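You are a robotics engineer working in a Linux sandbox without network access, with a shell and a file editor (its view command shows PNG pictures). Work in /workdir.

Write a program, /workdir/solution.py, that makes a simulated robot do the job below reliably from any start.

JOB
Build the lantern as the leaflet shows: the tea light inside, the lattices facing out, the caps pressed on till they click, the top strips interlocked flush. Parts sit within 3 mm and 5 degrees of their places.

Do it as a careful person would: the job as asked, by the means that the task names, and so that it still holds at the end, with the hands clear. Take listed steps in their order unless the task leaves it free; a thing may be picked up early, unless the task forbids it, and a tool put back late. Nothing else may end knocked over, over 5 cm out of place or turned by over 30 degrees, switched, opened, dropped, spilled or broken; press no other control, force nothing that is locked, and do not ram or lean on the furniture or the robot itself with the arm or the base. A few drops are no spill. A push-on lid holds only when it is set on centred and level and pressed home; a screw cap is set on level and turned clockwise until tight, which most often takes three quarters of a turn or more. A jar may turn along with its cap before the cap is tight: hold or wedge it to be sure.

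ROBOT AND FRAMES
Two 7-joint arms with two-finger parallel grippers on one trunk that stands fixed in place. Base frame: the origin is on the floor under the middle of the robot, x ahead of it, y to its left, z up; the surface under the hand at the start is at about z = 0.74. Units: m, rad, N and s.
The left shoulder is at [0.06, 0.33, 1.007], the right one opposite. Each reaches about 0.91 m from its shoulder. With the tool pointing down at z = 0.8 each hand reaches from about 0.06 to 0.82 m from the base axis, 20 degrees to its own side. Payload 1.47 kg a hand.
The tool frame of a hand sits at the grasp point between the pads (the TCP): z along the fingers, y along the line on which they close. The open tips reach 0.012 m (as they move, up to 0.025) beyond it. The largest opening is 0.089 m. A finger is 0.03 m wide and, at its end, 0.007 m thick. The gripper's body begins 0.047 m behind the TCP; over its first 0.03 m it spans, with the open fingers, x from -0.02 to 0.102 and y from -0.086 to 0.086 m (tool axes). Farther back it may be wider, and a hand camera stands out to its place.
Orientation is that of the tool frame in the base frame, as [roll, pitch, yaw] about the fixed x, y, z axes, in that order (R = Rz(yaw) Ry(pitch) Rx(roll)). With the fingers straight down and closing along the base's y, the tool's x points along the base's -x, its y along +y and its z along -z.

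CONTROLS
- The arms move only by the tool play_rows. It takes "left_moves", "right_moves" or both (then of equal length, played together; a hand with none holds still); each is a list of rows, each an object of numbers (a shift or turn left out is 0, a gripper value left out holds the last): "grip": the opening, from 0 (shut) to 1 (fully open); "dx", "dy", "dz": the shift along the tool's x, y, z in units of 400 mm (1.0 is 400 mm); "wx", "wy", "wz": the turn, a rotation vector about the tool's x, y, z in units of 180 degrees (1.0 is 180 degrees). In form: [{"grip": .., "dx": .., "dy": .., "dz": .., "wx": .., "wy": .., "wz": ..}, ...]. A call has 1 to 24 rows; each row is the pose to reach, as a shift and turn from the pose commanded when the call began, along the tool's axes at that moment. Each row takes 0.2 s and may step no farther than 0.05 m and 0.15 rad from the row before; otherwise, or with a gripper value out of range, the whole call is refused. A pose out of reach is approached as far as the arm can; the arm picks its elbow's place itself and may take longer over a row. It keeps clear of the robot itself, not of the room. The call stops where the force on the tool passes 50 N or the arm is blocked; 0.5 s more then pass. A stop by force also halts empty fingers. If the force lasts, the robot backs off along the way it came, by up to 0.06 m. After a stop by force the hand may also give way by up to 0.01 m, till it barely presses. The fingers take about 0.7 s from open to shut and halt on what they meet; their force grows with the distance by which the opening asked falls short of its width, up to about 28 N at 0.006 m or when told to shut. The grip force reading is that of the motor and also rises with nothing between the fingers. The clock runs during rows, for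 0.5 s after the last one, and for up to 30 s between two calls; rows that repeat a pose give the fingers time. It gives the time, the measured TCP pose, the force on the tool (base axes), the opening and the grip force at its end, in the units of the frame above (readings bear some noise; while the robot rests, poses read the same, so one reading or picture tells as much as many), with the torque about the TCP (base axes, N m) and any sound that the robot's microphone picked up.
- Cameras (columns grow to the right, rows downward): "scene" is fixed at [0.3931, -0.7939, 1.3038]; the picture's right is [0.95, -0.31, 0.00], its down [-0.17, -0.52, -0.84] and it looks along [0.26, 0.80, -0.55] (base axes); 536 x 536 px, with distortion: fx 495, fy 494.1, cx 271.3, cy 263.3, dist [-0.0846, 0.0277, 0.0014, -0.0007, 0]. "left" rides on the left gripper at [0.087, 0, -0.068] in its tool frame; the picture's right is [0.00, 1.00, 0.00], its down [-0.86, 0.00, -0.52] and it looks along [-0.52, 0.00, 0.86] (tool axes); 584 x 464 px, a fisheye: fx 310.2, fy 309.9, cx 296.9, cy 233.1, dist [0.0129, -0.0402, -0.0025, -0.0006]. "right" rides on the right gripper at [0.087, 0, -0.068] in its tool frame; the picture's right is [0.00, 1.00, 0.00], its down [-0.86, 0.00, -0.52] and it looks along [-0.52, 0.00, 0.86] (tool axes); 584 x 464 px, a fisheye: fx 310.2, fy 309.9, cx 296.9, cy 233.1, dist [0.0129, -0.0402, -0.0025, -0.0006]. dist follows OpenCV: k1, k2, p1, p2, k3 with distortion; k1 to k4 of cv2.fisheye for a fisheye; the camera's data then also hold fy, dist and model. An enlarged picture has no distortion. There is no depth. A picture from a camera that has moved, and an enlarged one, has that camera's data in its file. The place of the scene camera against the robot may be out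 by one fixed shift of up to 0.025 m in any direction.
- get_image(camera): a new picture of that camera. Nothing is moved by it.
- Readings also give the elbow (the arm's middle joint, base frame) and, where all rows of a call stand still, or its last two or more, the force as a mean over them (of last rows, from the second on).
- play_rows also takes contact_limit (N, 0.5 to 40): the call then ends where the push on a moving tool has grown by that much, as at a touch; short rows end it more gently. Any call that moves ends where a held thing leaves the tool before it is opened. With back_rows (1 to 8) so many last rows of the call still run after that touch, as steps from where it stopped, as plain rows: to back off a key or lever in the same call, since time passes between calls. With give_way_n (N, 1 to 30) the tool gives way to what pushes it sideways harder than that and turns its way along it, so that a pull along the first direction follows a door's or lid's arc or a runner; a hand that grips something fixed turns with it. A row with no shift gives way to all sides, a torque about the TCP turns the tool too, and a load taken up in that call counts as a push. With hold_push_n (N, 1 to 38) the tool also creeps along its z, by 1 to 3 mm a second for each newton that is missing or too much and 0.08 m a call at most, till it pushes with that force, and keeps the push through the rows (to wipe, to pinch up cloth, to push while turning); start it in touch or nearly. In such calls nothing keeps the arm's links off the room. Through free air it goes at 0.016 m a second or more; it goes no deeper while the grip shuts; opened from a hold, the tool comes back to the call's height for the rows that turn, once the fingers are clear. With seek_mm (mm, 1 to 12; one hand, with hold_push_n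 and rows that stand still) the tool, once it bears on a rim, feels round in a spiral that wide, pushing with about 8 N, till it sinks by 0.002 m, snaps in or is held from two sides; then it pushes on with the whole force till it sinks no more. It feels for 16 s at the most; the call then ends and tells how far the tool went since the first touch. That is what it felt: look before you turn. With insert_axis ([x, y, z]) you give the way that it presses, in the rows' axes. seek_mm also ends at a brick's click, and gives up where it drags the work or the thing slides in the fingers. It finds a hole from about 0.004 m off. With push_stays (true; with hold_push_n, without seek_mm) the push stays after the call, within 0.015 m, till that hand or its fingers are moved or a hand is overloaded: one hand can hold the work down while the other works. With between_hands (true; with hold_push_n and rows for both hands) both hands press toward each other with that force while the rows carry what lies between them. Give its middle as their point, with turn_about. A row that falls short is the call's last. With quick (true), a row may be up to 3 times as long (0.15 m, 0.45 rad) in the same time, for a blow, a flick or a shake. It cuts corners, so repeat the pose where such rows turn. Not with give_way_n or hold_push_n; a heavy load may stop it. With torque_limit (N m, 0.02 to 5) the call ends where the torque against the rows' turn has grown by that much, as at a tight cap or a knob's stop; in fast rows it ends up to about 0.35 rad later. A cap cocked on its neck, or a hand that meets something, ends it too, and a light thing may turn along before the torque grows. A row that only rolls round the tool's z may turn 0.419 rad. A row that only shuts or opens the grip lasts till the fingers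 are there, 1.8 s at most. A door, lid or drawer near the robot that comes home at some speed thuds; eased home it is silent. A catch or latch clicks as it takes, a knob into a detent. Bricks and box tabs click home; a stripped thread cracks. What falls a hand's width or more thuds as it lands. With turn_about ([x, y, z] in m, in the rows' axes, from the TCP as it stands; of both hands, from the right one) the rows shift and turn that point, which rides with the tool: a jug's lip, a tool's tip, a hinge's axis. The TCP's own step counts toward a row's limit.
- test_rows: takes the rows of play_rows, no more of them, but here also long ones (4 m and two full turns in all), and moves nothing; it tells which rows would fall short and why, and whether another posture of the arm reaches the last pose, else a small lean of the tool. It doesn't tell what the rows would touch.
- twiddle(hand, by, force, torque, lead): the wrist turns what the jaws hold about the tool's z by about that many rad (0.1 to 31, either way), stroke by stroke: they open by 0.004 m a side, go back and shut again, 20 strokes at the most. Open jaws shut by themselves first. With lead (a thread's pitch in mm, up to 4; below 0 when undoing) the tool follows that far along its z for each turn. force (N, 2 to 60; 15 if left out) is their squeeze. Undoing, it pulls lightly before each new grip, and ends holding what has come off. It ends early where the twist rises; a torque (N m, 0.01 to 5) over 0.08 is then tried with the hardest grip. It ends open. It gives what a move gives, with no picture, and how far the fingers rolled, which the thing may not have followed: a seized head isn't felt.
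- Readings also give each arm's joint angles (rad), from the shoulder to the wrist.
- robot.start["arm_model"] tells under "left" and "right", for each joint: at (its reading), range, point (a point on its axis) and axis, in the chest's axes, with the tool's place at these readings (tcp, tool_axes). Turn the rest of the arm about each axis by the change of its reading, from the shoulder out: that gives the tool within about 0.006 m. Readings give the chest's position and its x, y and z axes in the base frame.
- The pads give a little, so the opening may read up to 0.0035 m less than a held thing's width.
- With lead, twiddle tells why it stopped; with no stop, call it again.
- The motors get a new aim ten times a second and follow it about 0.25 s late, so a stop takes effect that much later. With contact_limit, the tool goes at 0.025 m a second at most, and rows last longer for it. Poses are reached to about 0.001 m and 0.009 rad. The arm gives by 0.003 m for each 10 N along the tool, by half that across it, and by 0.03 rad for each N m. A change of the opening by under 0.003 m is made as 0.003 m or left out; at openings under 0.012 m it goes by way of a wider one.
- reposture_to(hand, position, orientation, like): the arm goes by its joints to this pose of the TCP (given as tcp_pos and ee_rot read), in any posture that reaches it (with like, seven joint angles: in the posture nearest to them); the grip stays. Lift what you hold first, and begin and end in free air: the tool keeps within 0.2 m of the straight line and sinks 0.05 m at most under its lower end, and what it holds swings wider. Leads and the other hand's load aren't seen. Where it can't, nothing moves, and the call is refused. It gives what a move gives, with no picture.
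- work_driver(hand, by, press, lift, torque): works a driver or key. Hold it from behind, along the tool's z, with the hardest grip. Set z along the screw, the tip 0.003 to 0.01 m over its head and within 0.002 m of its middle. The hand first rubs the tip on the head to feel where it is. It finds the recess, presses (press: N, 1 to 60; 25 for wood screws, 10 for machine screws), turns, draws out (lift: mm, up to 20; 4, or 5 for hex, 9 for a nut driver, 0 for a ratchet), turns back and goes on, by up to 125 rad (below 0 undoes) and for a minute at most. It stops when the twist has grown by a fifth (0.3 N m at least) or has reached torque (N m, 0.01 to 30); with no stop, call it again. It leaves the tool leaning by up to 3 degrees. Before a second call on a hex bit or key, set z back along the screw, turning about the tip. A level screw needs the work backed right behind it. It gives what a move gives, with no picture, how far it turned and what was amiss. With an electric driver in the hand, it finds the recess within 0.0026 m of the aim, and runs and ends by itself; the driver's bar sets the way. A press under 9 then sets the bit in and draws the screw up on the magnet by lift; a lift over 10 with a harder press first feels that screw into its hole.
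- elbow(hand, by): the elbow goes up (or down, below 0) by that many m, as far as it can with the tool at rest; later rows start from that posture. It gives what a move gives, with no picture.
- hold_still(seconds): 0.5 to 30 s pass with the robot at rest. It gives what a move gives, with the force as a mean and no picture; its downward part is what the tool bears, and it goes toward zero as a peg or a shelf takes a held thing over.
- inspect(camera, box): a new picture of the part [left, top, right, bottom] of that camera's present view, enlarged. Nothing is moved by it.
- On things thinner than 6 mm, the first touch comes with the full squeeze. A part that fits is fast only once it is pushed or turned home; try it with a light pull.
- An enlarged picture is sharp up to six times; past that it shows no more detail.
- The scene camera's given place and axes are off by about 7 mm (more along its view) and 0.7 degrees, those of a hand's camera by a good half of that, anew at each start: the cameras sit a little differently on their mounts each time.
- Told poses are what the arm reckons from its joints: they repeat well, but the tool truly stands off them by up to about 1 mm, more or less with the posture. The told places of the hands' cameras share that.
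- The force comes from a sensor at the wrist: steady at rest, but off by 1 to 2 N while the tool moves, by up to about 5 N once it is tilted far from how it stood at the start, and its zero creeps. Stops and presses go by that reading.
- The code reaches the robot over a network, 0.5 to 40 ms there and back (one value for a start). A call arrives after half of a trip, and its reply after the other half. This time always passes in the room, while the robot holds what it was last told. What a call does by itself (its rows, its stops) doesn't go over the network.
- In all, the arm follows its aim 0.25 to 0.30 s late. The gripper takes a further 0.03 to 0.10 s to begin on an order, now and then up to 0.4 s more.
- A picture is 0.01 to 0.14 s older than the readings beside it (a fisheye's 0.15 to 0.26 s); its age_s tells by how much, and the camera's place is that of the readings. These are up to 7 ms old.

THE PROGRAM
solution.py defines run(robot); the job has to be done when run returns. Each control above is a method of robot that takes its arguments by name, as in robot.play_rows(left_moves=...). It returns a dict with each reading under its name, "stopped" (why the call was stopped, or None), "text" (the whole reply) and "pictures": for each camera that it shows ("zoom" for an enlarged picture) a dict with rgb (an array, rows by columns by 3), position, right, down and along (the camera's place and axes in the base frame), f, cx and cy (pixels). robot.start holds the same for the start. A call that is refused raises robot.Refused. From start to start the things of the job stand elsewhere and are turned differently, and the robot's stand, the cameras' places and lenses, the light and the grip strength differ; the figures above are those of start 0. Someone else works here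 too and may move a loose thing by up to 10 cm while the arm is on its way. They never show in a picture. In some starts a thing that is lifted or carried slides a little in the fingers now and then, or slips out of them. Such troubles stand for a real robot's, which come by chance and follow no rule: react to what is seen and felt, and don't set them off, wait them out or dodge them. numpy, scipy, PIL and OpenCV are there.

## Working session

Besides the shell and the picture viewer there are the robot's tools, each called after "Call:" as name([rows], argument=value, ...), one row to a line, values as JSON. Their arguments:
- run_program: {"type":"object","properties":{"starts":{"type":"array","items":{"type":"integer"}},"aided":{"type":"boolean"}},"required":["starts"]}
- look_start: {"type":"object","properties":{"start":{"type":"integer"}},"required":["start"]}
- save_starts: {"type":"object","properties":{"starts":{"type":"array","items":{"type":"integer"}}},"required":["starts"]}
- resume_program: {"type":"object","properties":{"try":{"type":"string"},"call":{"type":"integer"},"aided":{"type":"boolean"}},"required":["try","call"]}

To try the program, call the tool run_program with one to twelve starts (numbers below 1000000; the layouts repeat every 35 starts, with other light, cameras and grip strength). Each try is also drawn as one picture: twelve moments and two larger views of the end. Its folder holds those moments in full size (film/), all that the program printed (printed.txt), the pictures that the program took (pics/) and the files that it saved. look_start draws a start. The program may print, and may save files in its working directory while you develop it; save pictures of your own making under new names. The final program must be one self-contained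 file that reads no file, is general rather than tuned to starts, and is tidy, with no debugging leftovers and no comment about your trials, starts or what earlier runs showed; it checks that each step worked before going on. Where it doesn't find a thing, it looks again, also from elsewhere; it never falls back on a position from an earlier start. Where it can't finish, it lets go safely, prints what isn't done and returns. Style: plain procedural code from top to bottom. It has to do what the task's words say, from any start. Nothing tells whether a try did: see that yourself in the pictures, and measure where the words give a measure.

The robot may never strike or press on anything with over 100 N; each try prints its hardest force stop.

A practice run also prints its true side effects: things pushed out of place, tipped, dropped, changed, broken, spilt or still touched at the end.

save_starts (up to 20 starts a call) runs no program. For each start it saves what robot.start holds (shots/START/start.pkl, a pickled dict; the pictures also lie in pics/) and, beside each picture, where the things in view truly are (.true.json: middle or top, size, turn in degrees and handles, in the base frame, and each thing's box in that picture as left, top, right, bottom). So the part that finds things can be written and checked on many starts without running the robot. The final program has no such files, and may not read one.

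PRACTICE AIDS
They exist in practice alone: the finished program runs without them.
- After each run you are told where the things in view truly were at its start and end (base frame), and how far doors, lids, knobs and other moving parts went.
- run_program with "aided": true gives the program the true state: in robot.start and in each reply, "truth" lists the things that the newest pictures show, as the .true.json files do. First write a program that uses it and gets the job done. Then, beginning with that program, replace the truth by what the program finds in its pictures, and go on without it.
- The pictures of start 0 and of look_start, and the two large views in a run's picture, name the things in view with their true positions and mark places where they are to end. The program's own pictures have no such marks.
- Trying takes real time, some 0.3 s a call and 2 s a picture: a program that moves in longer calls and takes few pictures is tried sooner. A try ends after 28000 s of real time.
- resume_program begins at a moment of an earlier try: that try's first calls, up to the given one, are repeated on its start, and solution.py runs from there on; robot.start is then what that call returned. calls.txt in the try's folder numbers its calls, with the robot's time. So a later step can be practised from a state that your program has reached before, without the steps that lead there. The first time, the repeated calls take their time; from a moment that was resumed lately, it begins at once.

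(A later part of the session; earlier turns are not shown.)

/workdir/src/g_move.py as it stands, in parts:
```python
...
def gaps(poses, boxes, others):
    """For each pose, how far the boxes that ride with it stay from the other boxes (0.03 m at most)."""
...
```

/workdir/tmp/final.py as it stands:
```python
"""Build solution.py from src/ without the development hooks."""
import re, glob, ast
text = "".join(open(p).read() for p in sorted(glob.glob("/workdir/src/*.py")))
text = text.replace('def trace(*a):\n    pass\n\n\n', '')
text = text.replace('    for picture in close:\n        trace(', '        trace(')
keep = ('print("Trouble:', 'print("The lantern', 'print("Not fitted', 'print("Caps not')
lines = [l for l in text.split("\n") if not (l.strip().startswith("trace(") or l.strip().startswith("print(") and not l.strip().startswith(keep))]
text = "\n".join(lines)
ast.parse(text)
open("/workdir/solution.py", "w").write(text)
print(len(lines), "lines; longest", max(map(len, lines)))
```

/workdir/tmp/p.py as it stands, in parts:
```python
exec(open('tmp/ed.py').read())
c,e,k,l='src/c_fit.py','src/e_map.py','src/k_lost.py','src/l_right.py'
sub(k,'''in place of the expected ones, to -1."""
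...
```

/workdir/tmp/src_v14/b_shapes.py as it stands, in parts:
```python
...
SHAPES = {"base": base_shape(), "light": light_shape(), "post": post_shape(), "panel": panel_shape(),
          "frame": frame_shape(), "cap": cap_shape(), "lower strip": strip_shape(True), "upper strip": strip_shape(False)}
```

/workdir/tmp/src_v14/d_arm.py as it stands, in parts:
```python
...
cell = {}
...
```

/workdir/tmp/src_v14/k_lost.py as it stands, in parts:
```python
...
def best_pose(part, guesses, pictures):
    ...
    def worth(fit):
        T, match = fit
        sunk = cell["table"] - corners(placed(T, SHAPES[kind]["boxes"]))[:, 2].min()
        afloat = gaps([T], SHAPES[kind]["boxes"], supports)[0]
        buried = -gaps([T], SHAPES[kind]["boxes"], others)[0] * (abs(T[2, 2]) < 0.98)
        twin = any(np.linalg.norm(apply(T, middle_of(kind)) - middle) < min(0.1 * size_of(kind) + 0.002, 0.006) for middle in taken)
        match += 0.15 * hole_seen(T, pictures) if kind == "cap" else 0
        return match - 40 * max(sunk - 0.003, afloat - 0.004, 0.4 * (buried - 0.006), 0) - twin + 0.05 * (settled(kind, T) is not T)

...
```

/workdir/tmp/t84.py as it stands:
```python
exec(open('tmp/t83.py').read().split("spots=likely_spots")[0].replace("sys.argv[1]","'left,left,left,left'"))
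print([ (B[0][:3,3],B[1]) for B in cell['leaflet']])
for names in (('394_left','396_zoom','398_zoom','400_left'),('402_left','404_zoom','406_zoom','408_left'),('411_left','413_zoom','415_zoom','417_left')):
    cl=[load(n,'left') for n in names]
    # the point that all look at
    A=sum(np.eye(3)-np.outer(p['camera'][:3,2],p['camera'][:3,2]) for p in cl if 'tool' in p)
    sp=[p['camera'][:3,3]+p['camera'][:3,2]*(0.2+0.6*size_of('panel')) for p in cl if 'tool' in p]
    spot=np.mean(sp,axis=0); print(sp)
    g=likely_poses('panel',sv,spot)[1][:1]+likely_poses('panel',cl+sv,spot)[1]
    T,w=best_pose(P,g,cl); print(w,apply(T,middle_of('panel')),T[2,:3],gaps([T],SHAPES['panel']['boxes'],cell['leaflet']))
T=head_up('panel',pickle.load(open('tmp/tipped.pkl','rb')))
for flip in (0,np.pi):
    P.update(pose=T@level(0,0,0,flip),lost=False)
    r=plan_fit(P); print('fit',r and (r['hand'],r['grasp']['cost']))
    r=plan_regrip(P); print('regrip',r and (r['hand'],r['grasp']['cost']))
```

```bash
cd /workdir && cat src/j_work.py
```

```text
# ---------------------------------------------------------------- picking and placing

ROUND = ("light", "cap")
SMALL = ("light", "cap", "lower strip", "upper strip")


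def the_base():
    return of_kind("base")[0]


def levelled(T, like):
    """T with the height and slope of the pose like: only its shift and turn on the table are kept."""
    return pose(np.r_[T[:2, 3], like[2, 3]], turn(UP * yaw_of(T @ inverse(like))) @ like[:3, :3])


def lantern_shape(members):
    """The parts as one shape, in the base's axes."""
    forms, seats = [SHAPES[part["kind"]] for part in members], [part.get("seat", np.eye(4)) for part in members]
    whole = {"boxes": [B for form, seat in zip(forms, seats) for B in placed(seat, form["boxes"])],
             "points": np.concatenate([apply(seat, form["points"]) for form, seat in zip(forms, seats)])}
    for name in ("tangents", "normals_a", "normals_b"):
        whole[name] = np.concatenate([form[name] @ seat[:3, :3].T for form, seat in zip(forms, seats)])
    for name in ("rounding", "weights"):
        whole[name] = np.concatenate([form[name] for form in forms])
    return whole


def move_lantern(T):
    the_base()["pose"] = T
    for part in seated():
        part["pose"] = T @ part["seat"]


def locate_lantern(picture, doubt=1):
    """Fit the base with all that is seated on it. Returns its pose as this picture shows it."""
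    members = [the_base()] + seated()
    T, match = best_fit(picture, lantern_shape(members), the_base()["pose"], (2.5 * doubt ** 0.3, 2.5 * doubt ** 0.3, 1.2, 0.15, 0.15, doubt),
                        screens_for(picture, *members))
    if match < 0.6:
        the_base()["lost"] = True
        raise Trouble("the lantern is not where it was")
    move_lantern(levelled(T, pose(UP * cell["table"])))
    return T


def locate_place(picture, kind, seat):
    """Where a place in the lantern is in this picture: by the whole lantern first, then by the parts that form it."""
    T = locate_lantern(picture)
    if kind == "panel":
        members = [post for post in of_kind("post") if np.linalg.norm(post["seat"][:2, 3] - seat[:2, 3]) < 0.06]
    elif kind == "cap" or kind.endswith("strip"):
        members = [part for part in seated() if part["kind"] in ("frame", "lower strip")]
    else:
        return T @ seat
    mouth = T @ shifted(seat, UP * SINK[kind])
    finer, match = fit_shape(picture, lantern_shape(members), T, (0.8, 0.8, 0.6, 0.15, 0.15, 0.4),
                             screens_for(picture, *members), mouth, search=False)
    trace(picture, lantern_shape(members), screens_for(picture, *members), T, finer, match, mouth)
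    return (finer if match > 0.6 else T) @ seat


def locate_held(picture, hand):
    """Find how the part really sits between the fingers; if it has slid or swung there, try all along the pads."""
    part = cell["held"][hand]
    form, screens = SHAPES[part["kind"]], screens_for(picture, part)
    spread = (1.8, 0.8, 1.8, 0.4, 0.4 if part["kind"] == "panel" else 1.0, 0.4)
    pads = picture["tool"] @ pose((0, 0, tip_reach(part["thickness"]) - 0.012))
    guess = picture["tool"] @ part["gripped"]
    T, match = best_fit(picture, form, guess, spread, screens, pads)
    if match < 0.86:
        slid = [shifted(guess, -UP * slide) for slide in np.arange(0, min(0.036, 0.8 * corners(form["boxes"])[:, 2].max()), 0.005)]
        swing = 1.5 if part["kind"] == "cap" else 4  # Seen from above, a cap shows little of its tilt.
        T, match = better_fit(picture, form, T, match, slid, (2.5, 0.8, 2.5, 0.6, swing, 0.5), screens, pads)
    if match < 0.55:
        part["lost"] = True
        raise Trouble("the %s does not sit in the fingers as it should" % part["kind"])
    part.update(pose=T, grip=inverse(picture["tool"]) @ T)
    if not near(guess, T, 3 * MM, 2 * DEG):
        part["gripped"] = part["grip"]


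def locate_part(picture, part, lengthwise=2.5):
    """Fit a loose part; a panel may have come to lean in its slot. Returns its pose as this picture shows it."""
    if not upright(part) and part["kind"] != "panel" or part["pose"][2, 2] < np.cos(8 * DEG):
        T, match = fit_views(part, part["pose"], [picture], True)
        trace(picture, SHAPES[part["kind"]], screens_for(picture, part), part["pose"], T, match, None)
        if match < 0.6:
            part["lost"] = True
            raise Trouble("the %s is not where it was" % part["kind"])
        part["pose"] = settled(part["kind"], T)
        return pose(T[:3, 3], part["pose"][:3, :3])
    form, screens, spin = SHAPES[part["kind"]], screens_for(picture, part), 0.01 if part["kind"] in ROUND else 1.5
    T, match = best_fit(picture, form, part["pose"], (lengthwise, 2.5, 0.7, 0.2, 0.2, spin), screens)
    if part["kind"] in ROUND:  # From above only its size tells its height, and fingers that shut too high squeeze it out.
        sight = T[:3, 3] - picture["camera"][:3, 3]
        T = shifted(T, sight / sight[2] * min(part["pose"][2, 3] - T[2, 3], 0))
    resting = levelled(T, part["pose"])
    if match < 0.85 and part["kind"] == "panel":
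        leaning = [part["pose"] @ pose(UP * 0.015, turn((lean * DEG, 0, 0))) @ pose(-UP * 0.015) for lean in range(-6, 7, 2)]
        T, match = better_fit(picture, form, T, match, leaning, (1.5, 1, 0.5, 0.7, 0.2, 0.5), screens)
        resting = pose(np.r_[T[:2, 3], resting[2, 3]], T[:3, :3])
    if match < 0.6:
        part["lost"] = True
        raise Trouble("the %s is not where it was" % part["kind"])
    part["pose"] = resting
    return pose(T[:3, 3], resting[:3, :3])


def pick(hand, part, grasp):
    """Look at the part from just above it, grip it and lift it free. Returns False if it has to be planned anew."""
    is_strip = part["kind"].endswith("strip") and upright(part)
    if is_strip:  # Only a view from the side shows its notches, and tells its middle well.
        side = part["pose"][:3, 1] * np.sign(dot(part["pose"][:3, 1], cell["shoulder"][hand] - part["pose"][:3, 3]))
        picture = look(view_from(part["pose"][:3, 3], 0.2, 0.6 * side - UP, [hand]), corners(solid(part)))
        locate_part(picture, part)
        if tell_notches(part, [picture]):
            return False
    planned = part["pose"]
    travel(hand, backed_off(planned @ grasp["closing"]), grasp["width"])
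    picture = look(hand, corners(solid(part)))
    goal = locate_part(picture, part, 0.3 if is_strip else 2.5) @ grasp["closing"]
    if np.linalg.norm(planned[:3, 2] - part["pose"][:3, 2]) * size_of(part["kind"]) > 3 * MM:
        return False
    nudge(hand, backed_off(goal, 0.03) @ inverse(picture["tool"]))
    if feel(hand, 0.03 * goal[:3, 2], 5):
        short = dot(goal[:3, 3] - tool(hand)[:3, 3], goal[:3, 2])
        print("  touched", short * 1000)
        nudge(hand, pose(-goal[:3, 2] * (0.002 if short < 0.004 else BACK_OFF)))
        if short >= 0.004:
            raise Trouble("the fingers met something over the %s" % part["kind"])
    take_up(hand, part, grasp)
    return True


def lift_for(part, grasp):
    """The shift that takes a part free of where it was, once the fingers have shut on it."""
    T = part["pose"] @ grasp["closing"] @ inverse(grasp["pose"])
    trailing = max(cell["table"] - corners(placed(T, SHAPES[part["kind"]]["boxes"]))[:, 2].min(), 0)
    return (T[:3, 2] if T[2, 2] > np.cos(10 * DEG) else UP) * (LIFT.get(part["kind"], 0.01) + trailing)


def take_up(hand, part, grasp):
    """Shut the fingers on the part and lift it free."""
    lift = lift_for(part, grasp)
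    set_opening(hand, 0)
    print("  width", opening(hand), cell["reading"][hand + "_contact_force"], cell["reading"][hand + "_finger_force"])
    part.update(grip=inverse(grasp["pose"]), gripped=inverse(grasp["pose"]), thickness=grasp["thickness"],
                origin=levelled(part["pose"] @ grasp["closing"] @ inverse(grasp["pose"]), part["pose"]))
    cell["held"][hand] = part
    check_hold(hand)
    lean, foot = part["pose"][2, 1], part["pose"] @ pose(UP * 0.008)
    if part["kind"] == "panel" and foot[2, 2] > np.cos(10 * DEG) and abs(lean) > 3.5 * DEG:  # Leaning that far, it would jam in its slot.
        nudge(hand, foot @ from_vector(np.array([0, 0, 0, -0.6 * lean, 0, 0])) @ inverse(foot))
        lift = LIFT["panel"] * part["pose"][:3, 2]
    if feel(hand, lift, 10) or opening(hand) > grasp["thickness"] + 3 * MM:
        let_go(hand)
        part["lost"] = True
        raise Trouble("the %s did not come up as it should" % part["kind"])


def let_go(hand):
    """Open the fingers and draw them back."""
    cell["held"].pop(hand, None)
    set_opening(hand, opening(hand) + 2 * SPARE)
    nudge(hand, pose(-BACK_OFF * tool(hand)[:3, 2]))


# What has to be in the picture round a place, beside the part that is held over it.
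VIEW = {"light": box(-60, 60, -60, 60, 0, 6), "post": box(-35, 35, -35, 35, -10, 0), "panel": box(-68, 68, -30, 30, 100, 150),
        "frame": box(-70, 70, -70, 70, 0, 25), "cap": box(-30, 30, -30, 30, 0, 11),
        "lower strip": box(-72, 72, -30, 30, 0, 8), "upper strip": box(-72, 72, -30, 30, 0, 8)}


def align(hand, seat, rise, tolerance, aside=(0, 0, 0)):
    """Bring the held part over its place by pictures that show both. Returns the height at which the tool seats it."""
    part = cell["held"][hand]
    for _ in range(4):
        picture = look(hand, corners(solid(part) + placed(the_base()["pose"] @ seat, [VIEW[part["kind"]]])))
        target = shifted(locate_place(picture, part["kind"], seat), UP * rise + aside)
        locate_held(picture, hand)
        if part["kind"] in ROUND:
            target = target @ level(0, 0, 0, yaw_of(inverse(target) @ part["pose"]))
        shift = target[:3, 3] - part["pose"][:3, 3]
        crooked = np.linalg.norm(to_vector(inverse(part["pose"]) @ target)[3:]) > (1.5 if part["kind"] in ROUND else 0.6) * DEG
        print("  align", to_vector(inverse(part["pose"]) @ target) * 1000)
        floor = tool(hand)[2, 3] + shift[2] - rise
        sink = UP * min(shift[2] + 0.003, 0)
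        there = np.linalg.norm(shift * (1, 1, 0.05)) < tolerance and not crooked
        nudge(hand, shifted(target @ inverse(part["pose"]) if crooked else pose(shift * ((0.7, 0.7, 1) if there else 1)), -sink))
        if sink.any() and feel(hand, sink, 3, 0.002) or there:
            break
    return floor


def lower(hand, floor, force):
    """Lower the held part to the height floor, gently at the mouth and at the bottom. Returns how far above it it stops."""
    sink = SINK[cell["held"][hand]["kind"]]
    for end, step in [(sink - 0.008, 0.002), (0.006, 0.005)] * (sink > 0.05) + [(-0.004, 0.002)]:
        way = floor + end - tool(hand)[2, 3]
        if way < 0 and feel(hand, UP * way, force, step):
            break
    return tool(hand)[2, 3] - floor


def insert(hand, seat):
    """Lower the held part into its place; where it lands on a rim, lift it, look again and try a little to one side."""
    part = cell["held"][hand]
    kind = part["kind"]
    travel(hand, shifted(the_base()["pose"] @ seat, UP * approach_height(kind)) @ inverse(part["grip"]))
    ahead, first_grip = unit(np.cross(tool(hand)[:3, 1], UP)), None
    for x, y in ((0, 0), (0, 0), (1.3, 0), (-1.3, 0), (0, 1.2), (0, -1.2), (2.3, 0), (-2.3, 0), (3.5, 0), (-3.5, 0)):
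        aside, top = (x * ahead + y * tool(hand)[:3, 1]) * MM, tool(hand)[2, 3]
        if kind == "panel":
            align(hand, seat, approach_height(kind), 0.003, aside)
            first_grip = part["grip"] if first_grip is None else first_grip
            if np.linalg.norm(to_vector(inverse(first_grip) @ part["grip"])[3:]) > 8 * DEG:
                break
            if feel(hand, UP * (SINK[kind] + HOVER / 2 - approach_height(kind)), 3, 0.002):
                print("  pin touched")
                feel(hand, UP * (top - tool(hand)[2, 3]), 8)
                continue
        floor = align(hand, seat, SINK[kind] + HOVER * (0.5 if kind == "panel" else 0.7), 0.001, aside)
        for force in (3, 6, 10) if kind.endswith("strip") else (3, 6):
            short = lower(hand, floor, force)
            print("  down", force, round(short * 1000, 1), cell["reading"][hand + "_contact_force"])
            if short < {"cap": 0.0045, "panel": 0.005 if force == 3 else 0.03}.get(kind, 0.0025):
                return
            if short > SINK[kind] - 0.0022:
                break
        feel(hand, UP * (top - tool(hand)[2, 3]), 8)
    raise Trouble("the %s does not go into its place" % kind)


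def sits(kind, T, place):
    """Whether a part at T sits in that place; a cap may stand higher, as it is yet to be pressed on."""
    if kind in ROUND:
        place = place @ level(0, 0, 0, yaw_of(inverse(place) @ T))
    return near(place, T, 0.006 if kind == "cap" else 0.0035, 4 * DEG)


def check_seat(hand, part, seat):
    """See, with the hand drawn back, whether the part that was let go sits in its place."""
    part["pose"] = the_base()["pose"] @ seat
    picture = look(hand, corners(solid(part) + placed(part["pose"], [VIEW[part["kind"]]])))
    target = locate_place(picture, part["kind"], seat)
    T, match = best_fit(picture, SHAPES[part["kind"]], target, (0.8, 0.8, 2, 0.6, 0.6, 0.01 if part["kind"] in ROUND else 0.6),
                        screens_for(picture, part))
    print("  seat", round(match, 2), to_vector(inverse(target) @ T) / ([MM] * 3 + [DEG] * 3))
    part["pose"] = T
    if match < 0.55:
        part["lost"] = True
    if match < 0.55 or not sits(part["kind"], T, target):
        raise Trouble("the %s does not sit in its place" % part["kind"])


def lantern_room(T):
    """The room that the finished lantern takes up."""
    return placed(T, [box(-74, 74, -74, 74, 0, 182)])


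def free_spots(boxes, yaws, keep_clear, margin):
    """Poses on the open table for these boxes, the farther from its edge the taller they are.
    Most of them, and the first, suit both hands and lie well inland."""
    inland = margin * (0.5 + 20 * corners(boxes)[:, 2].max())
    spots = np.array([level(x, y, cell["table"], yaw) for x in np.arange(0.3, 0.76, 0.02) for y in np.arange(-0.45, 0.7, 0.02) for yaw in yaws])
    spots = spots[on_table(corners(boxes) @ spots[:, :3, :3].transpose(0, 2, 1) + spots[:, None, :3, 3], inland).all(axis=1)]
    spots = spots[gaps(spots, boxes, keep_clear) > margin]
    reach = np.max([np.linalg.norm(spots[:, :2, 3] - cell["shoulder"][hand][:2], axis=1) for hand in HANDS], axis=0)
    reach += 0.1 * ~on_table(spots[:, :3, 3], 0.08)
    return spots[np.argsort(reach)[np.unique((np.arange(120) / 120) ** 2 * len(spots) // 1).astype(int)[:len(spots)]]]


def set_down(hand, spot):
    """Lower the held part onto the table."""
    part = cell["held"][hand]
    travel(hand, shifted(spot, UP * HOVER) @ inverse(part["grip"]))
    if part["kind"] not in ROUND:
        locate_held(look(hand, corners(solid(part))), hand)
        nudge(hand, shifted(spot, UP * HOVER) @ inverse(part["pose"]))
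    feel(hand, -UP * (HOVER + 0.006), 3)
    del cell["held"][hand]
    part["pose"] = head_up(part["kind"], levelled(part["pose"], spot))


def put_back(hand):
    """Put the held part down where it came from; a fallen one will have to be looked for."""
    part = cell["held"][hand]
    check_hold(hand)
    travel(hand, shifted(part["origin"], UP * LIFT.get(part["kind"], 0.01)) @ inverse(part["grip"]))
    feel(hand, UP * (part["origin"][2, 3] - part["pose"][2, 3] - 0.004), 4)
    let_go(hand)
    part["pose"] = part["origin"]
    part["lost"] = not upright(part)


def yaws_for(kind, rest):
    return np.arange(1 if kind in ROUND and rest[2, 2] > 0.9 else 8) * np.pi / 4


def plan_aside(part, rests, keep_clear=(), onward=None, choices=None, hands=HANDS):
    """How to put a part down in the open in one of the rests, so that onward(part) can take it on from there; or None."""
    kind, others = part["kind"], obstacles(part)
    rests = [shifted(resting(kind, rotation), -UP * cell["table"]) for rotation in rests]
    for margin in (0.026, 0.008):
        options, dead_ends = [], 0
        busy = others[1:] + placed(np.eye(4), list(keep_clear) + lantern_room(the_base()["pose"]), margin)
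        for spot in free_spots(placed(rests[0], SHAPES[kind]["boxes"]), yaws_for(kind, rests[0]), busy, margin):
            first = plan(part, spot @ rests, HOVER, others, choices, hands)
            if first:
                target = spot @ rests[first["target"]]
                there = dict(part, pose=head_up(kind, target), tool=target @ first["grasp"]["pose"])
                then = onward(there, others) if onward else dict(score=0)
                if then:
                    options.append(dict(first, score=first["score"] + then["score"], spot=target, then=then))
                dead_ends += not then
            if len(options) == 8 or dead_ends == 40:
                break
        for option in sorted(options, key=lambda option: -option["score"]):
            grasp = option["grasp"]
            if find_way(option["hand"], shifted(part["pose"] @ grasp["closing"], lift_for(part, grasp)),
                        shifted(option["spot"], UP * HOVER) @ grasp["pose"], grasp["thickness"], others,
                        placed(inverse(grasp["pose"]), SHAPES[kind]["boxes"])):
                return option
    return None


def standing(kind):
    """The turns of an upright part among which the hand may choose as it puts it down; a panel stands on either end."""
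    count = 12 if kind in ROUND else 4 if kind in ("post", "frame") else 2
    turns = [turn(UP * 2 * np.pi * k / count) for k in range(count)]
    return turns + [R @ turn((0, np.pi, 0)) for R in turns if kind == "panel"]


def set_aside(part, chosen):
    """Move a part as plan_aside() has chosen."""
    print("aside", part["kind"], chosen["hand"], round(chosen["grasp"]["cost"], 2), part["pose"][:2, 3], chosen["spot"][:2, 3], chosen["spot"][2, :3])
    fallen = not upright(part)
    if pick(chosen["hand"], part, chosen["grasp"]):
        set_down(chosen["hand"], chosen["spot"])
        let_go(chosen["hand"])
        if fallen:
            examine(part)


def free_seats(kind):
    return [the_base()["pose"] @ seat for _, seat in free_places(kind)]


def plan_fit(part, others=None, choices=None, hands=HANDS):
    """How to take a part straight to a free place, or None."""
    return plan(part, free_seats(part["kind"]), approach_height(part["kind"]), others, choices, hands)


def fit_held(hand, target):
    """Put the held part into the free place of that number."""
    part, snaps = cell["held"][hand], cell["snaps"]
    name, seat = free_places(part["kind"])[target]
    print(part["kind"], hand, name)
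    insert(hand, seat)
    if part["kind"] == "cap":  # A cap that is let go while it bears on its catch may latch before it is home.
        nudge(hand, pose(UP * 0.0015))
    let_go(hand)
    check_seat(hand, part, seat)
    part.update(place=name, seat=seat, pose=the_base()["pose"] @ seat, clicked=cell["snaps"] > snaps)


def fit_part(part, chosen):
    """Take a part to its place as plan_fit() has chosen; then see how those lie that leant on it."""
    leaning = [other for other in cell["parts"] if other is not part and "seat" not in other and not upright(other)
               and gaps([np.eye(4)], solid(part), solid(other))[0] < 0.002]
    if pick(chosen["hand"], part, chosen["grasp"]):
        fit_held(chosen["hand"], chosen["target"])
        for other in leaning:
            examine(other)


# ---------------------------------------------------------------- work with the shut fingers

def first_workable(options, width, others):
    """Of the options (cost, tool poses), the best that a hand gets through with room to spare: that hand and the poses, or None."""
    rated = []
    for hand, (cost, poses) in itertools.product(HANDS, options):
        comfort = ease(hand, np.r_[poses, shifted(poses, UP * BACK_OFF)]).min()
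        if comfort > 0.05:
            rated.append((cost - 0.3 * min(comfort, 0.5) + 0.03 * np.linalg.norm(poses[0] - tool(hand)), hand, poses))
    for _, hand, poses in sorted(rated, key=lambda option: option[0]):
        if all(room(hand, some, width, others).min() > 0.004 for some in (poses[-1:], poses[:1], poses, shifted(poses, UP * BACK_OFF))):
            return hand, poses
    return None


def tips_on(point, yaw, lean, across=0):
    """The tool's pose with its shut finger tips over the point and their lowest edge as high as it; or, given a spot on them
    (mm from their middle), with that spot at the point."""
    return shifted(pinch((0, 0, 0 if across else 15 * np.sin(lean)), yaw, lean, 0, across)["pose"], point)


def poke_pose(points, leans, spared=()):
    """A hand and its pose for bringing the shut finger tips down to the first point and along the others; least lean first."""
    found = first_workable([(lean, np.array([tips_on(point, yaw, lean) for point in points]))
                            for lean in leans for yaw in np.arange(24) * np.pi / 12], 0.01, obstacles(*spared))
    if found is None:
        raise Trouble("no hand gets there")
    return found[0], found[1][0]


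def press_cap(cap):
    """Press a cap down on its pin with the finger tips until it clicks."""
    crown = cap["seat"] @ pose(UP * 0.019)
    hand, T = poke_pose([(the_base()["pose"] @ crown)[:3, 3]], [0.0, 0.1, 0.2], [cap])
    travel(hand, shifted(T, UP * 0.025), 0)
    expected = the_base()["pose"] @ crown
    picture = look(hand, corners(placed(cap["pose"], [box(-40, 40, -40, 40, 0, 20)])))
    seen = locate_place(picture, "cap", crown)
    nudge(hand, pose(T[:3, 3] + seen[:3, 3] - expected[:3, 3] + UP * 0.012 - picture["tool"][:3, 3]))
    floor, snaps = tool(hand)[2, 3] - 0.012, cell["snaps"]
    for push in [0.017] + [0.0035] * 12:
        feel(hand, -UP * push, 18)
        force = cell["reading"][hand + "_contact_force"][2]
        print("  press", round((tool(hand)[2, 3] - floor) * 1000, 1), force, cell["reading"].get("heard"))
        cap["clicked"] |= cell["snaps"] > snaps
        if force > (22 if cap["clicked"] else 41):
            break
    nudge(hand, pose(UP * (floor + 0.025 - cell["command"][hand][2, 3])))
    if not cap["clicked"]:
        raise Trouble("a cap did not click")


def in_the_way(start, site):
    """The small parts that lie in the base's path or too near its new site."""
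    path = [shifted(start, f * (site - start)[:3, 3]) for f in np.linspace(0, 1, 9)]
    return [part for part in cell["parts"] if part["kind"] in SMALL and "seat" not in part and (
        gaps(path, SHAPES["base"]["boxes"], solid(part)).min() < (0.012 if np.any(site != start) else 0)
        or part["kind"] != "light" and gaps([site], placed(np.eye(4), SHAPES["base"]["boxes"], 0.02), solid(part))[0] < 0.02)]


def choose_site():
    """Where the base is best put so that the hands reach all round it; it stays if that is good enough."""
    start = the_base()["pose"]
    firm = cell["fixtures"] + [B for part in cell["parts"] if part["kind"] not in SMALL + ("base",) for B in solid(part)]
    needed = min(0.012, gaps([start], SHAPES["base"]["boxes"], firm)[0] - 0.001)
    shifts = np.array([(x, y, 0) for x in range(-32, 11) for y in range(-10, 11)]) * 0.01
    sites = shifted(np.broadcast_to(start, (len(shifts), 4, 4)), shifts)
    left, right = (np.linalg.norm(sites[:, :2, 3] - cell["shoulder"][hand][:2], axis=1) for hand in HANDS)
    length = np.linalg.norm(shifts, axis=1)
    costs = 40 * np.maximum(left - 0.565, 0) + np.clip((right - 0.64) / 0.08, 0, 1) + length + 0.25 * (length > 0)
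    costs += 10 * ~on_table(corners(solid(the_base())) + shifts[:, None], 0.015).all(axis=1) * (length > 0)
    best, best_cost = start, np.inf
    for k in np.argsort(costs):
        if costs[k] >= best_cost:
            break
        clear = gaps([shifted(start, f * shifts[k]) for f in np.linspace(0, 1, 9)], SHAPES["base"]["boxes"], firm)
        if clear.min() > needed and (clear[-1] > 0.018 or length[k] == 0):
            cost = costs[k] + 0.25 * len(in_the_way(start, sites[k]))
            if cost < best_cost:
                best, best_cost = sites[k], cost
    return best


def clear_away(part, keep_clear):
    """Put a part down out of the way, as it stands or lies. One that the fingers can't take is dragged into the open first."""
    if upright(part):
        chosen = plan_aside(part, standing(part["kind"]), keep_clear)
    else:
        chosen = plan_aside(part, [part["pose"][:3, :3]], keep_clear, choices=holds(part))
    if chosen is None:
        drag_clear(part)
        raise Trouble("the fingers had no hold of the %s" % part["kind"])
    set_aside(part, chosen)


def set_base():
    """Clear the ground round the base and slide it within easy reach, by the finger tips in its recess."""
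    base, site = the_base(), choose_site()
    shift = (site - base["pose"])[:3, 3]
    print("site", base["pose"][:2, 3], site[:2, 3])
    passage = [B for f in np.linspace(0, 1, 5) for B in lantern_room(shifted(base["pose"], f * shift))]
    for part in in_the_way(base["pose"], site):
        clear_away(part, passage)
    for part in cell["parts"]:
        gone = [other for other in cell["parts"] if other["kind"] not in SMALL and part["kind"] != "light"]
        if (part["kind"] in SMALL and not plan(part, [part["pose"]], HOVER, obstacles(part, base, *gone) + lantern_room(site))
                and plan(part, [part["pose"]], HOVER)):
            clear_away(part, passage)
    if not shift.any():
        return
    recess = base["pose"][:3, 3] + UP * 0.016
    hand, T = poke_pose([recess + f * shift for f in np.linspace(0, 1, 5)], [0.0, 0.15, 0.3, 0.45], [base])
    travel(hand, shifted(T, UP * BACK_OFF), 0)
    picture = look(hand, corners(solid(base)))
    seen = locate_lantern(picture)[:3, 3] + UP * 0.016
    nudge(hand, pose(T[:3, 3] + seen - recess + UP * 0.015 - picture["tool"][:3, 3]))
    floor = tool(hand)[2, 3] - 0.015
    feel(hand, -UP * 0.02, 3)
    print("  recess", hand, round((tool(hand)[2, 3] - floor) * 1000, 1), T[:3, 2])
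    if tool(hand)[2, 3] - floor < 0.0035:
        nudge(hand, pose(UP * 0.001))
        start = tool(hand)[:3, 3]
        shift = (site - base["pose"])[:3, 3]
        feel(hand, shift + 0.004 * unit(shift), 12)
        print("  dragged", cell["reading"][hand + "_contact_force"])
        feel(hand, -0.003 * unit(shift), 5)
        move_lantern(shifted(base["pose"], (tool(hand)[:3, 3] - start) * (1, 1, 0)))
    nudge(hand, pose(UP * BACK_OFF))
    locate_lantern(look(hand, corners(placed(np.eye(4), solid(base), 0.01))), 5)
    if np.linalg.norm(base["pose"][:2, 3] - site[:2, 3]) > 0.02:
        raise Trouble("the base did not come along")
```

```bash
cd /workdir && cat src/z_run.py src/l_right.py
```

```text
# ---------------------------------------------------------------- the job

def advance(part):
    """Take a part to its place, or else put it where it can be taken on from. Returns whether there was a way to."""
    ways = [(plan_fit, fit_part), (plan_righting, set_aside)]
    if part["kind"] == "panel":
        ways.insert(1, (plan_regrip, fit_by_regrip))
    for make_plan, carry_out in ways:
        chosen = make_plan(part)
        if chosen:
            carry_out(part, chosen)
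            return True
    return False


def fit_next(kind):
    """Do one move towards putting a part of this kind into a free place. Fallen ones come first, as they may be in the way,
    then the farthest. One that the fingers can't take is dragged: at once if it is by the lantern, or else last."""
    loose = [part for part in of_kind(kind) if "seat" not in part]
    if not loose:
        loose = [min((part for part in of_kind(OTHER_STRIP[kind]) if "seat" not in part), key=lambda part: part["pose"][0, 3])]
        loose[0].update(kind=kind, pose=loose[0]["pose"] @ STRIP_OVER, notches=0)
    loose.sort(key=lambda part: (upright(part), -part["pose"][0, 3]))
    for part, (name, seat) in itertools.product(loose, free_places(kind)):
        if sits(kind, part["pose"], the_base()["pose"] @ seat):
            part.update(place=name, seat=seat, pose=the_base()["pose"] @ seat, clicked=False)
            return
    shove = drag_to_edge if kind == "panel" else drag_clear
    for part in loose:
        by_lantern = gaps([np.eye(4)], solid(part), lantern_room(the_base()["pose"]))[0] < 0.025
        if advance(part) or by_lantern and not upright(part) and shove(part):
            return
    if not any(shove(part) for part in loose):
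        raise Trouble("the fingers get no hold of the %s" % kind)


def empty_hand(hand):
    """Put the held part back; where there is no way there, lower it onto whatever is below."""
    part = cell["held"][hand]
    try:
        put_back(hand)
    except Trouble:
        if hand in cell["held"]:
            feel(hand, -UP * (tool(hand)[2, 3] - cell["table"]), 4)
            let_go(hand)
        part["lost"] = True


def tidy_up():
    """Empty the hands, and find the parts that have gone astray."""
    for hand in list(cell["held"]):
        empty_hand(hand)
    if any(part.get("lost") for part in cell["parts"]):
        find_again()


def attempt(step, *arguments):
    """Do a step. After a trouble, tidy up and try it anew."""
    for _ in range(5):
        try:
            tidy_up()
            return step(*arguments)
        except Trouble as trouble:
            print("Trouble:", trouble)
    raise Trouble("gave up on %s" % step.__name__.replace("_", " "))


def build():
    attempt(take_stock)
    attempt(set_base)
    for kind in SINK:
        for _ in range(25):
            if free_places(kind):
                attempt(fit_next, kind)
        if free_places(kind):
            raise Trouble("not every %s got to its place" % kind)
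        if kind == "cap":
            for cap in of_kind("cap"):
                attempt(press_cap, cap)


def withdraw(hand):
    """Leave the hand empty and well clear of the table."""
    try:
        if hand in cell["held"]:
            empty_hand(hand)
        park(hand)
    except Trouble as trouble:
        print("Trouble:", trouble)
        nudge(hand, pose(UP * max(0.0, 1.05 - tool(hand)[2, 3])))


def run(robot):
    begin(robot)
    try:
        build()
        print("The lantern is built.")
    except Exception as trouble:
        print("The lantern is not finished:", trouble)
        print("Not fitted:", ", ".join(kind for kind in SINK if free_places(kind)) or "nothing")
        print("Caps not pressed home:", 4 - sum(cap.get("clicked", False) for cap in of_kind("cap")))
    for hand in HANDS:
        withdraw(hand)


# ---------------------------------------------------------------- putting a fallen part right

SLIDE_CELLS = 2


def other_rests(kind):
    """The sides, other than its foot, from which a fallen part can be stood up."""
    if kind.endswith("strip"):
        return [turn((0, angle, 0)) for angle in (np.pi / 2, -np.pi / 2)]
    count = 8 if kind in ROUND else 4
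    rests = [turn((np.pi / 2, 0, 0)) @ turn(UP * 2 * np.pi * k / count) for k in range(count)]
    return rests[1::2] if kind == "panel" else rests


def holds(part):
    """The grasps for which the fingers have room where the part lies; more room costs less."""
    choices = any_grasps(part["kind"])
    picks = part["pose"] @ np.array([grasp["closing"] for grasp in choices])
    others, found = obstacles(part), []
    for k in np.flatnonzero(workable(picks, choices[0]["thickness"])):
        clear = gaps([picks[k], backed_off(picks[k])], gripper_boxes(choices[k]["width"]), others[1:]).min()
        if clear > 1.5 * MM:
            found.append(dict(choices[k], cost=choices[k]["cost"] + 60 * max(0.005 - clear, 0)))
    return found


def stand_up(part, others, choices=None, hands=HANDS):
    """A plan for standing the part up where it is, or None."""
    kind = part["kind"]
    targets = [resting(kind, turn(UP * yaw) @ rest, part["pose"][:2, 3]) for rest in standing(kind) for yaw in yaws_for(kind, rest)[:4]]
    return plan(part, targets, HOVER, others, choices or any_grasps(kind), hands)


def plan_righting(part):
    """How to put a part down so that it can be taken to its place, or else stood up, from there; or None."""
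    kind = part["kind"]
    chosen = plan_aside(part, standing(kind), onward=plan_fit) if upright(part) else None
    choices = [] if chosen else holds(part)
    if choices:
        chosen = plan_aside(part, standing(kind), onward=plan_fit, choices=choices)
    if choices and not chosen and not near_rest(part, other_rests(kind)):
        chosen = plan_aside(part, other_rests(kind), onward=stand_up, choices=choices)
    return chosen


def near_rest(part, rests):
    """Whether the part lies in one of the rests, and could be stood up from there."""
    return max(rest[2] @ part["pose"][2, :3] for rest in rests) > 0.9 and stand_up(part, obstacles(part)) is not None


# A panel does not stand safely by itself. So it is stood on the table between fingers that are open just this far,
# and these slide along its faces to its top.
CAGE = 0.0125


def facing(choices, side):
    """Those grasps of a panel that have the tool's y (1), or its opposite (-1), towards the paper."""
    return [grasp for grasp in choices if grasp["pose"][1, 1] * side > 0]


def top_grasps(side):
    return [grasp for grasp in facing(grasps("panel"), side) if grasp["closing"] is grasp["pose"]]


def useful_sides(panel):
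    """The hands and sides with which a panel gets into a free place."""
    return [(hand, side) for hand, side in itertools.product(HANDS, (1, -1))
            if any(plan_fit(dict(panel, pose=T), obstacles(panel), top_grasps(side), [hand]) for T in free_seats("panel"))]


def cage_way(T, start, grasp):
    """The tool's poses from the start, round the corner of the panel at T, to the grasp."""
    pads = pose(UP * 0.016)
    first, last = inverse(T) @ start @ pads, grasp["pose"] @ pads
    corner = np.array([np.clip(1.3 * first[0, 3], -0.048, 0.048), 0, 0.12])
    swing = to_vector(last @ inverse(first))[3:]
    return np.array([T @ pose((1 - f) ** 2 * first[:3, 3] + 2 * f * (1 - f) * corner + f ** 2 * last[:3, 3],
                              turn(f * swing) @ first[:3, :3]) @ inverse(pads) for f in np.arange(1, 23) / 22])


def plan_regrip(panel):
    """How to stand a fallen panel up and take it on from there in the same hand, or None."""
    def onward(stood, others):
        then = plan_fit(stood, others, top_grasps(side), [hand])
        if then:
            way = cage_way(stood["pose"], stood["tool"], then["grasp"])
            if ease(hand, way).min() > 0 and room(hand, way, CAGE, others + solid(stood)).min() > 1.5 * MM:
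                return then
        return None

    choices = holds(panel)
    for hand, side in useful_sides(panel) if choices else []:
        chosen = facing(choices, side) and plan_aside(panel, standing("panel"), (), onward, facing(choices, side), [hand])
        if chosen:
            return chosen
    return None


def fit_by_regrip(panel, chosen):
    """Take a fallen panel to its place as plan_regrip() has chosen."""
    hand, grasp = chosen["hand"], chosen["then"]["grasp"]
    print("regrip", hand, round(chosen["grasp"]["cost"], 2), panel["pose"][:2, 3], chosen["spot"][:2, 3], chosen["spot"][2, :3])
    if pick(hand, panel, chosen["grasp"]):
        set_down(hand, chosen["spot"])
        set_opening(hand, CAGE)
        if play(hand, cage_way(panel["pose"], cell["command"][hand], grasp), contact_limit=8):
            let_go(hand)
            panel["lost"] = True
            raise Trouble("the fingers do not slide along the panel")
        take_up(hand, panel, grasp)
        fit_held(hand, chosen["then"]["target"])


def slide_cell(kind, T):
    """The cell of the search below that stands for the pose T."""
    return tuple(map_cells(apply(T, middle_of(kind))) // SLIDE_CELLS)


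def slide_search(kind, start, firm, movable=()):
    """The cheapest ways for sliding a part from the start to every place, keeping off the firm boxes and, where that is
    no great detour, off the movable ones. Returns each cell's cost (as a length) and the cell before it."""
    tall = [B for B in firm if corners([B])[:, 2].max() > cell["table"] + 0.03]
    burden = 1.0 * ground_cells(firm, 0) + 3.0 * ground_cells(tall, 0) + 0.02 * ground_cells(movable, 0.002)
    burden += 0.01 * ground_cells(firm, 0.008) + 0.002 * ground_cells(tall, 0.03) + 0.002 * ~cell["area"]
    reach = 55
    there = shifted(start, np.r_[MAP_CORNER + reach * MAP_STEP, 0] - apply(start, middle_of(kind)))
    footprint = ground_cells(placed(there, SHAPES[kind]["boxes"]), -0.001)[:2 * reach + 1, :2 * reach + 1]
    prices = 1 + 0.5 * cv2.filter2D(burden, -1, footprint.astype(float)) + 5000 * (cell["inland"] == 0)
    prices = SLIDE_CELLS * MAP_STEP * prices[::SLIDE_CELLS, ::SLIDE_CELLS]
    cells, steps = np.arange(prices.size).reshape(prices.shape), [(1, 0), (0, 1), (1, 1), (1, -1)]
    ends = np.array([np.roll(cells, step, (0, 1)).ravel() for step in steps])
    lengths = np.linalg.norm(steps, axis=1)[:, None] * (prices.ravel() + prices.ravel()[ends]) / 2
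    graph = sparse.csr_matrix((lengths.ravel(), (np.tile(cells.ravel(), len(steps)), ends.ravel())))
    costs, before = csgraph.dijkstra(graph, False, cells[slide_cell(kind, start)], return_predecessors=True)
    return costs.reshape(prices.shape), before


def slide_way(kind, start, goal, costs, before):
    """The shifts, in small steps, that take a part from the start to the goal."""
    chain = [np.ravel_multi_index(slide_cell(kind, goal), costs.shape)]
    while before[chain[-1]] >= 0:
        chain.append(before[chain[-1]])
    stops = np.transpose(np.unravel_index(chain[::-1], costs.shape)) * SLIDE_CELLS * MAP_STEP
    stops = np.array([(0, 0), *ndimage.gaussian_filter1d(stops - stops[0], 2, axis=0, mode="nearest")[2:-2:2], (goal - start)[:2, 3]])
    return np.c_[stops, np.zeros(len(stops))]


def rack_under(panel):
    """The rack on which a fallen panel can be pressed level and slid along, and where to press; or None twice."""
    offsets = grid((-0.04, 0, -0.054), (0.041, 0.001, 0.055), 0.009).reshape(-1, 3)
    spots = apply(panel["pose"], middle_of("panel") + offsets[np.argsort(np.linalg.norm(offsets, axis=1))])
    for rack in cell["fixtures"] if abs(panel["pose"][2, 1]) > np.cos(25 * DEG) else []:
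        beyond = abs(apply(inverse(rack[0]), spots)) - rack[1]
        over = (beyond[:, :2].max(axis=1) < -0.008) & (beyond[:, 2] > 0)
        if over.any() and corners([rack])[:, 2].max() < cell["table"] + 0.03:
            return rack, spots[over][0]
    return None, None


def press_spots(part):
    """Where the finger tips may press on a part to drag it, with their costs. A panel that is propped, but not well up on
    a rack, is best taken low, so that its prop stays; a steep one can only be taken by its top."""
    kind, T = part["kind"], part["pose"]
    if kind == "frame":
        return [(0, apply(T, point * MM)) for point, _, _ in grip_spots(kind)]
    middle = apply(T, middle_of(kind))
    if kind == "post" or kind.endswith("strip"):
        return [(2 * abs(along), middle + along * T[:3, 2 * (kind == "post")]) for along in (0, -0.025, 0.025, -0.05, 0.05)]
    if kind != "panel" or abs(T[2, 1]) > np.cos(2 * DEG):
        return [(0, middle)]
    if rack_under(part)[0]:
        return [(0, rack_under(part)[1])]
    downhill = unit(T[:3, 1] * T[2, 1] - UP)
    if abs(T[2, 1]) < np.cos(25 * DEG):
        return [(0, apply(T, 0.95 * np.sign(T[2, :3]) * (abs(T[2, :3]) > 0.2) * (0.0485, 0, 0.062) + middle_of(kind)))]
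    return [(0.2, middle), (0, middle + 0.025 * downhill)]


def top_of(part, spot):
    """The part's highest point round a spot, or None if it is not there."""
    eyes = spot + [(x, y, 0.2) for x in (-0.005, 0, 0.005) for y in (-0.005, 0, 0.005)]
    drop = min(ray_hits(eyes, -UP, *B).min() for B in solid(part))
    return spot + UP * (0.2 - drop) if np.isfinite(drop) else None


def plan_drag(part, way):
    """The longest stretch of the way along which a hand can drag the part: that stretch, the hand and its poses; or None."""
    tops = [(cost, top_of(part, spot)) for cost, spot in press_spots(part)]
    stances = [(0.0, 0), (0.3, 0), (0.6, 0)] + [(-0.32, -12), (-0.5, -12), (0.8, 12)] * (part["kind"] in ROUND)
    for count in (60, 36, 24, 14, 8, 4):
        options = [(cost + abs(lean) + 0.05 * abs(across), np.array([shifted(tips_on(top, yaw, lean, across), shift) for shift in way[:count]]))
                   for cost, top in tops if top is not None and on_table(top + way[:count], 0).all()
                   for lean, across in stances for yaw in np.arange(12) * np.pi / 6]
        found = first_workable(options, 0, obstacles(part)[1:])
        if found:
            return (way[:count], *found)
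    return None


def drag(part, way, hand, poses):
    """Press the finger tips on the part and take it along the way; then see where it and those that it touched are."""
    print("drag", part["kind"], hand, len(way), apply(part["pose"], middle_of(part["kind"]))[:2].round(3).tolist(), way[-1].round(3).tolist(), poses[0][2, 2])
    touched = [other for other in cell["parts"] if other is not part and other["kind"] in SMALL + ("frame",) and "seat" not in other
               and gaps([shifted(part["pose"], shift) for shift in way], SHAPES[part["kind"]]["boxes"], solid(other)).min() < 0.003]
    travel(hand, shifted(poses[0], UP * 0.03), 0)
    if feel(hand, -UP * 0.04, 3, 0.003):
        start, done, stalls = tool(hand), 0, 0
        while done < len(way) and stalls < 2:
            rows = [shifted(start, shift + UP * (cell["command"][hand] - start)[2, 3]) for shift in way[done:done + 6]]
            reached = done + 6
            if play(hand, rows, hold_push_n=8, contact_limit=15):
                reached = 1 + np.argmin(np.linalg.norm(way[:, :2] - (tool(hand) - start)[:2, 3], axis=1))
            stalls, done = 0 if reached > done + 1 else stalls + 1, max(done, reached)
        part["pose"] = shifted(part["pose"], (tool(hand) - start)[:3, 3] * (1, 1, 0))
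    nudge(hand, pose(UP * BACK_OFF))
    for moved in [part] + touched:
        examine(moved)


def drag_clear(part):
    """Drag the part to where it has more room. Returns whether there was a way to."""
    kind, start, others = part["kind"], part["pose"], obstacles(part)[1:]
    search = slide_search(kind, start, others)
    lying = shifted(start, -np.r_[apply(start, middle_of(kind))[:2], corners(solid(part))[:, 2].min()])
    for margin in (0.026, 0.008):
        goals = free_spots(placed(lying, SHAPES[kind]["boxes"]), [0], others, margin) @ lying
        costs = [search[0][slide_cell(kind, goal)] + 0.1 * k / len(goals) for k, goal in enumerate(goals)]
        for k in [k for k in np.argsort(costs) if np.linalg.norm((goals[k] - start)[:2, 3]) > 0.025][:5]:
            found = plan_drag(part, slide_way(kind, start, goals[k], *search))
            if found:
                drag(part, *found)
                return True
    return False


def drag_to_edge(panel):
    """Do one move towards sliding a fallen panel part way over the table's edge, where it can be taken by its faces:
    clear its way, or drag it. Returns whether there was one."""
    flat, boxes = laid("panel", panel["pose"], np.array([0, np.copysign(1, panel["pose"][2, 1]), 0])), SHAPES["panel"]["boxes"]
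    propped = panel["pose"][2, 3] + panel["pose"][2, :3] @ middle_of("panel") > cell["table"] + 0.006
    movable = [part for part in cell["parts"] if part["kind"] in SMALL + ("frame",) and "seat" not in part
               and (not propped or gaps([flat], boxes, solid(part))[0] > 0)]
    others, middle, tries = obstacles(panel, *movable), apply(flat, middle_of("panel")), 0
    rack = rack_under(panel)[0]
    search = slide_search("panel", flat, [B for B in others[1:] if B is not rack], [B for part in movable for B in solid(part)])
    rim = map_points(middle[2])[(cell["inland"] > 0.003) & (cell["inland"] < 0.005) & (np.indices(MAP_SIZE).sum(axis=0) % 10 == 0)]
    goals = [shifted(flat, point - middle) for point in rim if point[0] < 0.7 and np.linalg.norm(point - middle) > 0.012]
    sides = useful_sides(panel) or list(itertools.product(HANDS, (1, -1)))
    for goal in sorted(goals, key=lambda goal: search[0][slide_cell("panel", goal)]):
        if gaps([goal], boxes, others[1:])[0] < 0.004 or not any(
                stand_up(dict(panel, pose=goal), others, facing(any_grasps("panel"), side), [hand]) for hand, side in sides):
            continue
        way = slide_way("panel", flat, goal, *search)
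        needed = [B for shift in [*way[::3], way[-1]] for B in placed(shifted(flat, shift), boxes)]
        blocking = [part for part in movable if gaps([np.eye(4)], solid(part), needed)[0] < 0.002]
        if blocking:
            chosen = plan_aside(blocking[0], standing(blocking[0]["kind"]), placed(np.eye(4), needed, 0.015))
            if chosen:
                set_aside(blocking[0], chosen)
                return True
        found = plan_drag(panel, way)
        if found:
            drag(panel, *found)
            return True
        tries += 1
        if tries == 12:
            break
    return drag_clear(panel)
```

```bash
cd /workdir && sed -n 90,121p src/f_find.py
```

```text
                                               for picture in pictures], axis=0) < 0.02) > 0.04:
            height += 0.02
        middle, size, angle = cv2.minAreaRect(points[:, :2].astype(np.float32))
        boxes.append((level(*middle, cell["table"] + height / 2, angle * DEG), np.r_[np.array(size) / 2 + 0.01, height / 2]))
        occupied[ndimage.binary_dilation(cells, iterations=2)] = 0
    return boxes


def leaflet_boxes(T):
    """The leaflet leans back from the front edge of its footprint."""
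    sheet = T @ pose((-0.095, 0, 0), turn((0, 30 * DEG, 0)))
    return placed(sheet, [box(0, 60, -212, 212, 0, 300)]) + placed(T, [box(-20, 97, -212, 212, 0, 120)])


def find_things(pictures):
    """Find the kit's parts, and the boxes of all else that stands on the table."""
    occupied = occupancy(pictures, cell["table"] + 7 * MM)
    note_table(table_area(occupied))
    occupied *= cell["area"]
    found = {name: take_footprint(occupied, name, 0.55) for name in ("leaflet", "panel rack", "base", "frame", "post rack")}
    fixtures, parts = take_strangers(occupied, pictures), []
    cell["leaflet"] = [] if found["leaflet"] is None else leaflet_boxes(found["leaflet"])
    fixtures += cell["leaflet"]
    for kind, pitch, height, yaw in (("post", 65, 17, 0.0), ("panel", 60, 4, -np.pi / 2)):
        if found[kind + " rack"] is not None:
            length, width, _ = FOOTPRINTS[kind + " rack"]
            fixtures += placed(found[kind + " rack"], [box(-length, length, -width, width, 0, 17)])
            parts += [(kind, found[kind + " rack"] @ level((k - 1.5) * pitch * MM, 0, height * MM, yaw)) for k in range(4)]
    parts += [(kind, found[kind]) for kind in ("base", "frame")]
    for kind, count in (("light", 1), ("lower strip", 4), ("cap", 4)):
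        parts += [(kind, take_footprint(occupied, kind, 0.62)) for _ in range(count)]
    return [dict(kind=kind, pose=T) for kind, T in parts if T is not None], fixtures
```

```bash
cd /workdir && python - <<'E'
p='src/k_lost.py'; s=open(p).read()
old='''        buried = -gaps([T], SHAPES[kind]["boxes"], others)[0] * (abs(T[2, 2]) < 0.98)
'''
new='''        may_be_slotted = abs(T[2, 2]) > 0.98 or kind == "panel" and abs(T[2, 1]) < 0.2
        buried = -gaps([T], SHAPES[kind]["boxes"], [cell["top"], *cell["leaflet"]] if may_be_slotted else others)[0]
'''
assert old in s
open(p,'w').write(s.replace(old,new))
E
(timeout 500 python tmp/t83.py left,left,left,left | tail -8; timeout 500 python tmp/t84.py | tail -20) 2>&1
```

```text
  g [0.473 0.376 0.789] [ 0.029 -1.     0.   ] 0.59
  g [0.537 0.313 0.744] [0.909 0.417 0.   ] 0.23
  fits [0.983 0.983 0.983 0.983 0.982 0.982 0.982 0.982] 0.98
0.9825412659426642
[[-0.057 -0.996  0.064  0.469]
 [-0.764  0.002 -0.645  0.409]
 [ 0.642 -0.086 -0.762  0.869]
 [ 0.     0.     0.     1.   ]] [0.473 0.369 0.822]
[(array([0.91 , 0.196, 0.856]), array([0.03 , 0.212, 0.15 ])), (array([0.942, 0.195, 0.801]), array([0.059, 0.212, 0.06 ]))]
[array([0.865, 0.071, 0.794]), array([0.864, 0.072, 0.791])]
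  filling -0.15 26
  filling -0.21 43
  fits [0.231 0.224 0.212 0.208 0.183 0.179 0.136 0.128] 0.23
0.23294923781785504 [0.854 0.103 0.816] [0.446 0.569 0.691] [-0.02]
[array([0.865, 0.07 , 0.817]), array([0.865, 0.07 , 0.815])]
  filling -0.19 41
  filling -0.21 43
  fits [ 0.269  0.043  0.039  0.014  0.005 -0.03  -0.033 -0.053] 0.27
0.2688519651816241 [0.861 0.09  0.813] [ 0.517 -0.552  0.654] [-0.032]
[array([0.861, 0.076, 0.825]), array([0.861, 0.075, 0.823])]
  filling -0.14 27
  filling -0.2 43
  fits [ 0.104 -0.093 -0.102 -0.151 -0.161 -0.163 -0.207 -0.212] 0.1
0.10360889326718548 [0.871 0.09  0.799] [-0.606  0.703 -0.371] [-0.056]
fit ('left', np.float64(-0.0))
regrip ('left', np.float64(0.17542857142857143))
fit ('left', np.float64(-0.0))
regrip ('left', np.float64(0.17542857142857143))
```

```bash
cd /workdir && cp -r src tmp/src_v15 && python tmp/final.py && cp solution.py tmp/final_078.py && python -m pyflakes solution.py 2>&1 | head; grep -n "open(\|pickle\|trace(" solution.py | head; grep -n "print(" solution.py; timeout 400 python tmp/mock.py src 0 2 | tail -5
```

```text
2543 lines; longest 169
python3.13: No module named pyflakes
616:def match_footprint(occupied, footprint):
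636:def take_footprint(occupied, name, least):
638:    score, T = match_footprint(occupied, FOOTPRINTS[name])
674:    found = {name: take_footprint(occupied, name, 0.55) for name in ("leaflet", "panel rack", "base", "frame", "post rack")}
685:        parts += [(kind, take_footprint(occupied, kind, 0.62)) for _ in range(count)]
2087:            print("Trouble:", trouble)
2132:    T = take_footprint(occupied, "base", 0.55)
2503:            print("Trouble:", trouble)
2528:        print("Trouble:", trouble)
2536:        print("The lantern is built.")
2538:        print("The lantern is not finished:", trouble)
2539:        print("Not fitted:", ", ".join(kind for kind in SINK if free_places(kind)) or "nothing")
2540:        print("Caps not pressed home:", 4 - sum(cap.get("clicked", False) for cap in of_kind("cap")))
0 L0 ok rows 1996 calls 255 cpu 5 | 
1 L1 ok rows 2286 calls 276 cpu 6 | moved light [0.475 0.235] [0.45  0.194] | Trouble: the light is not where it was @ base
```

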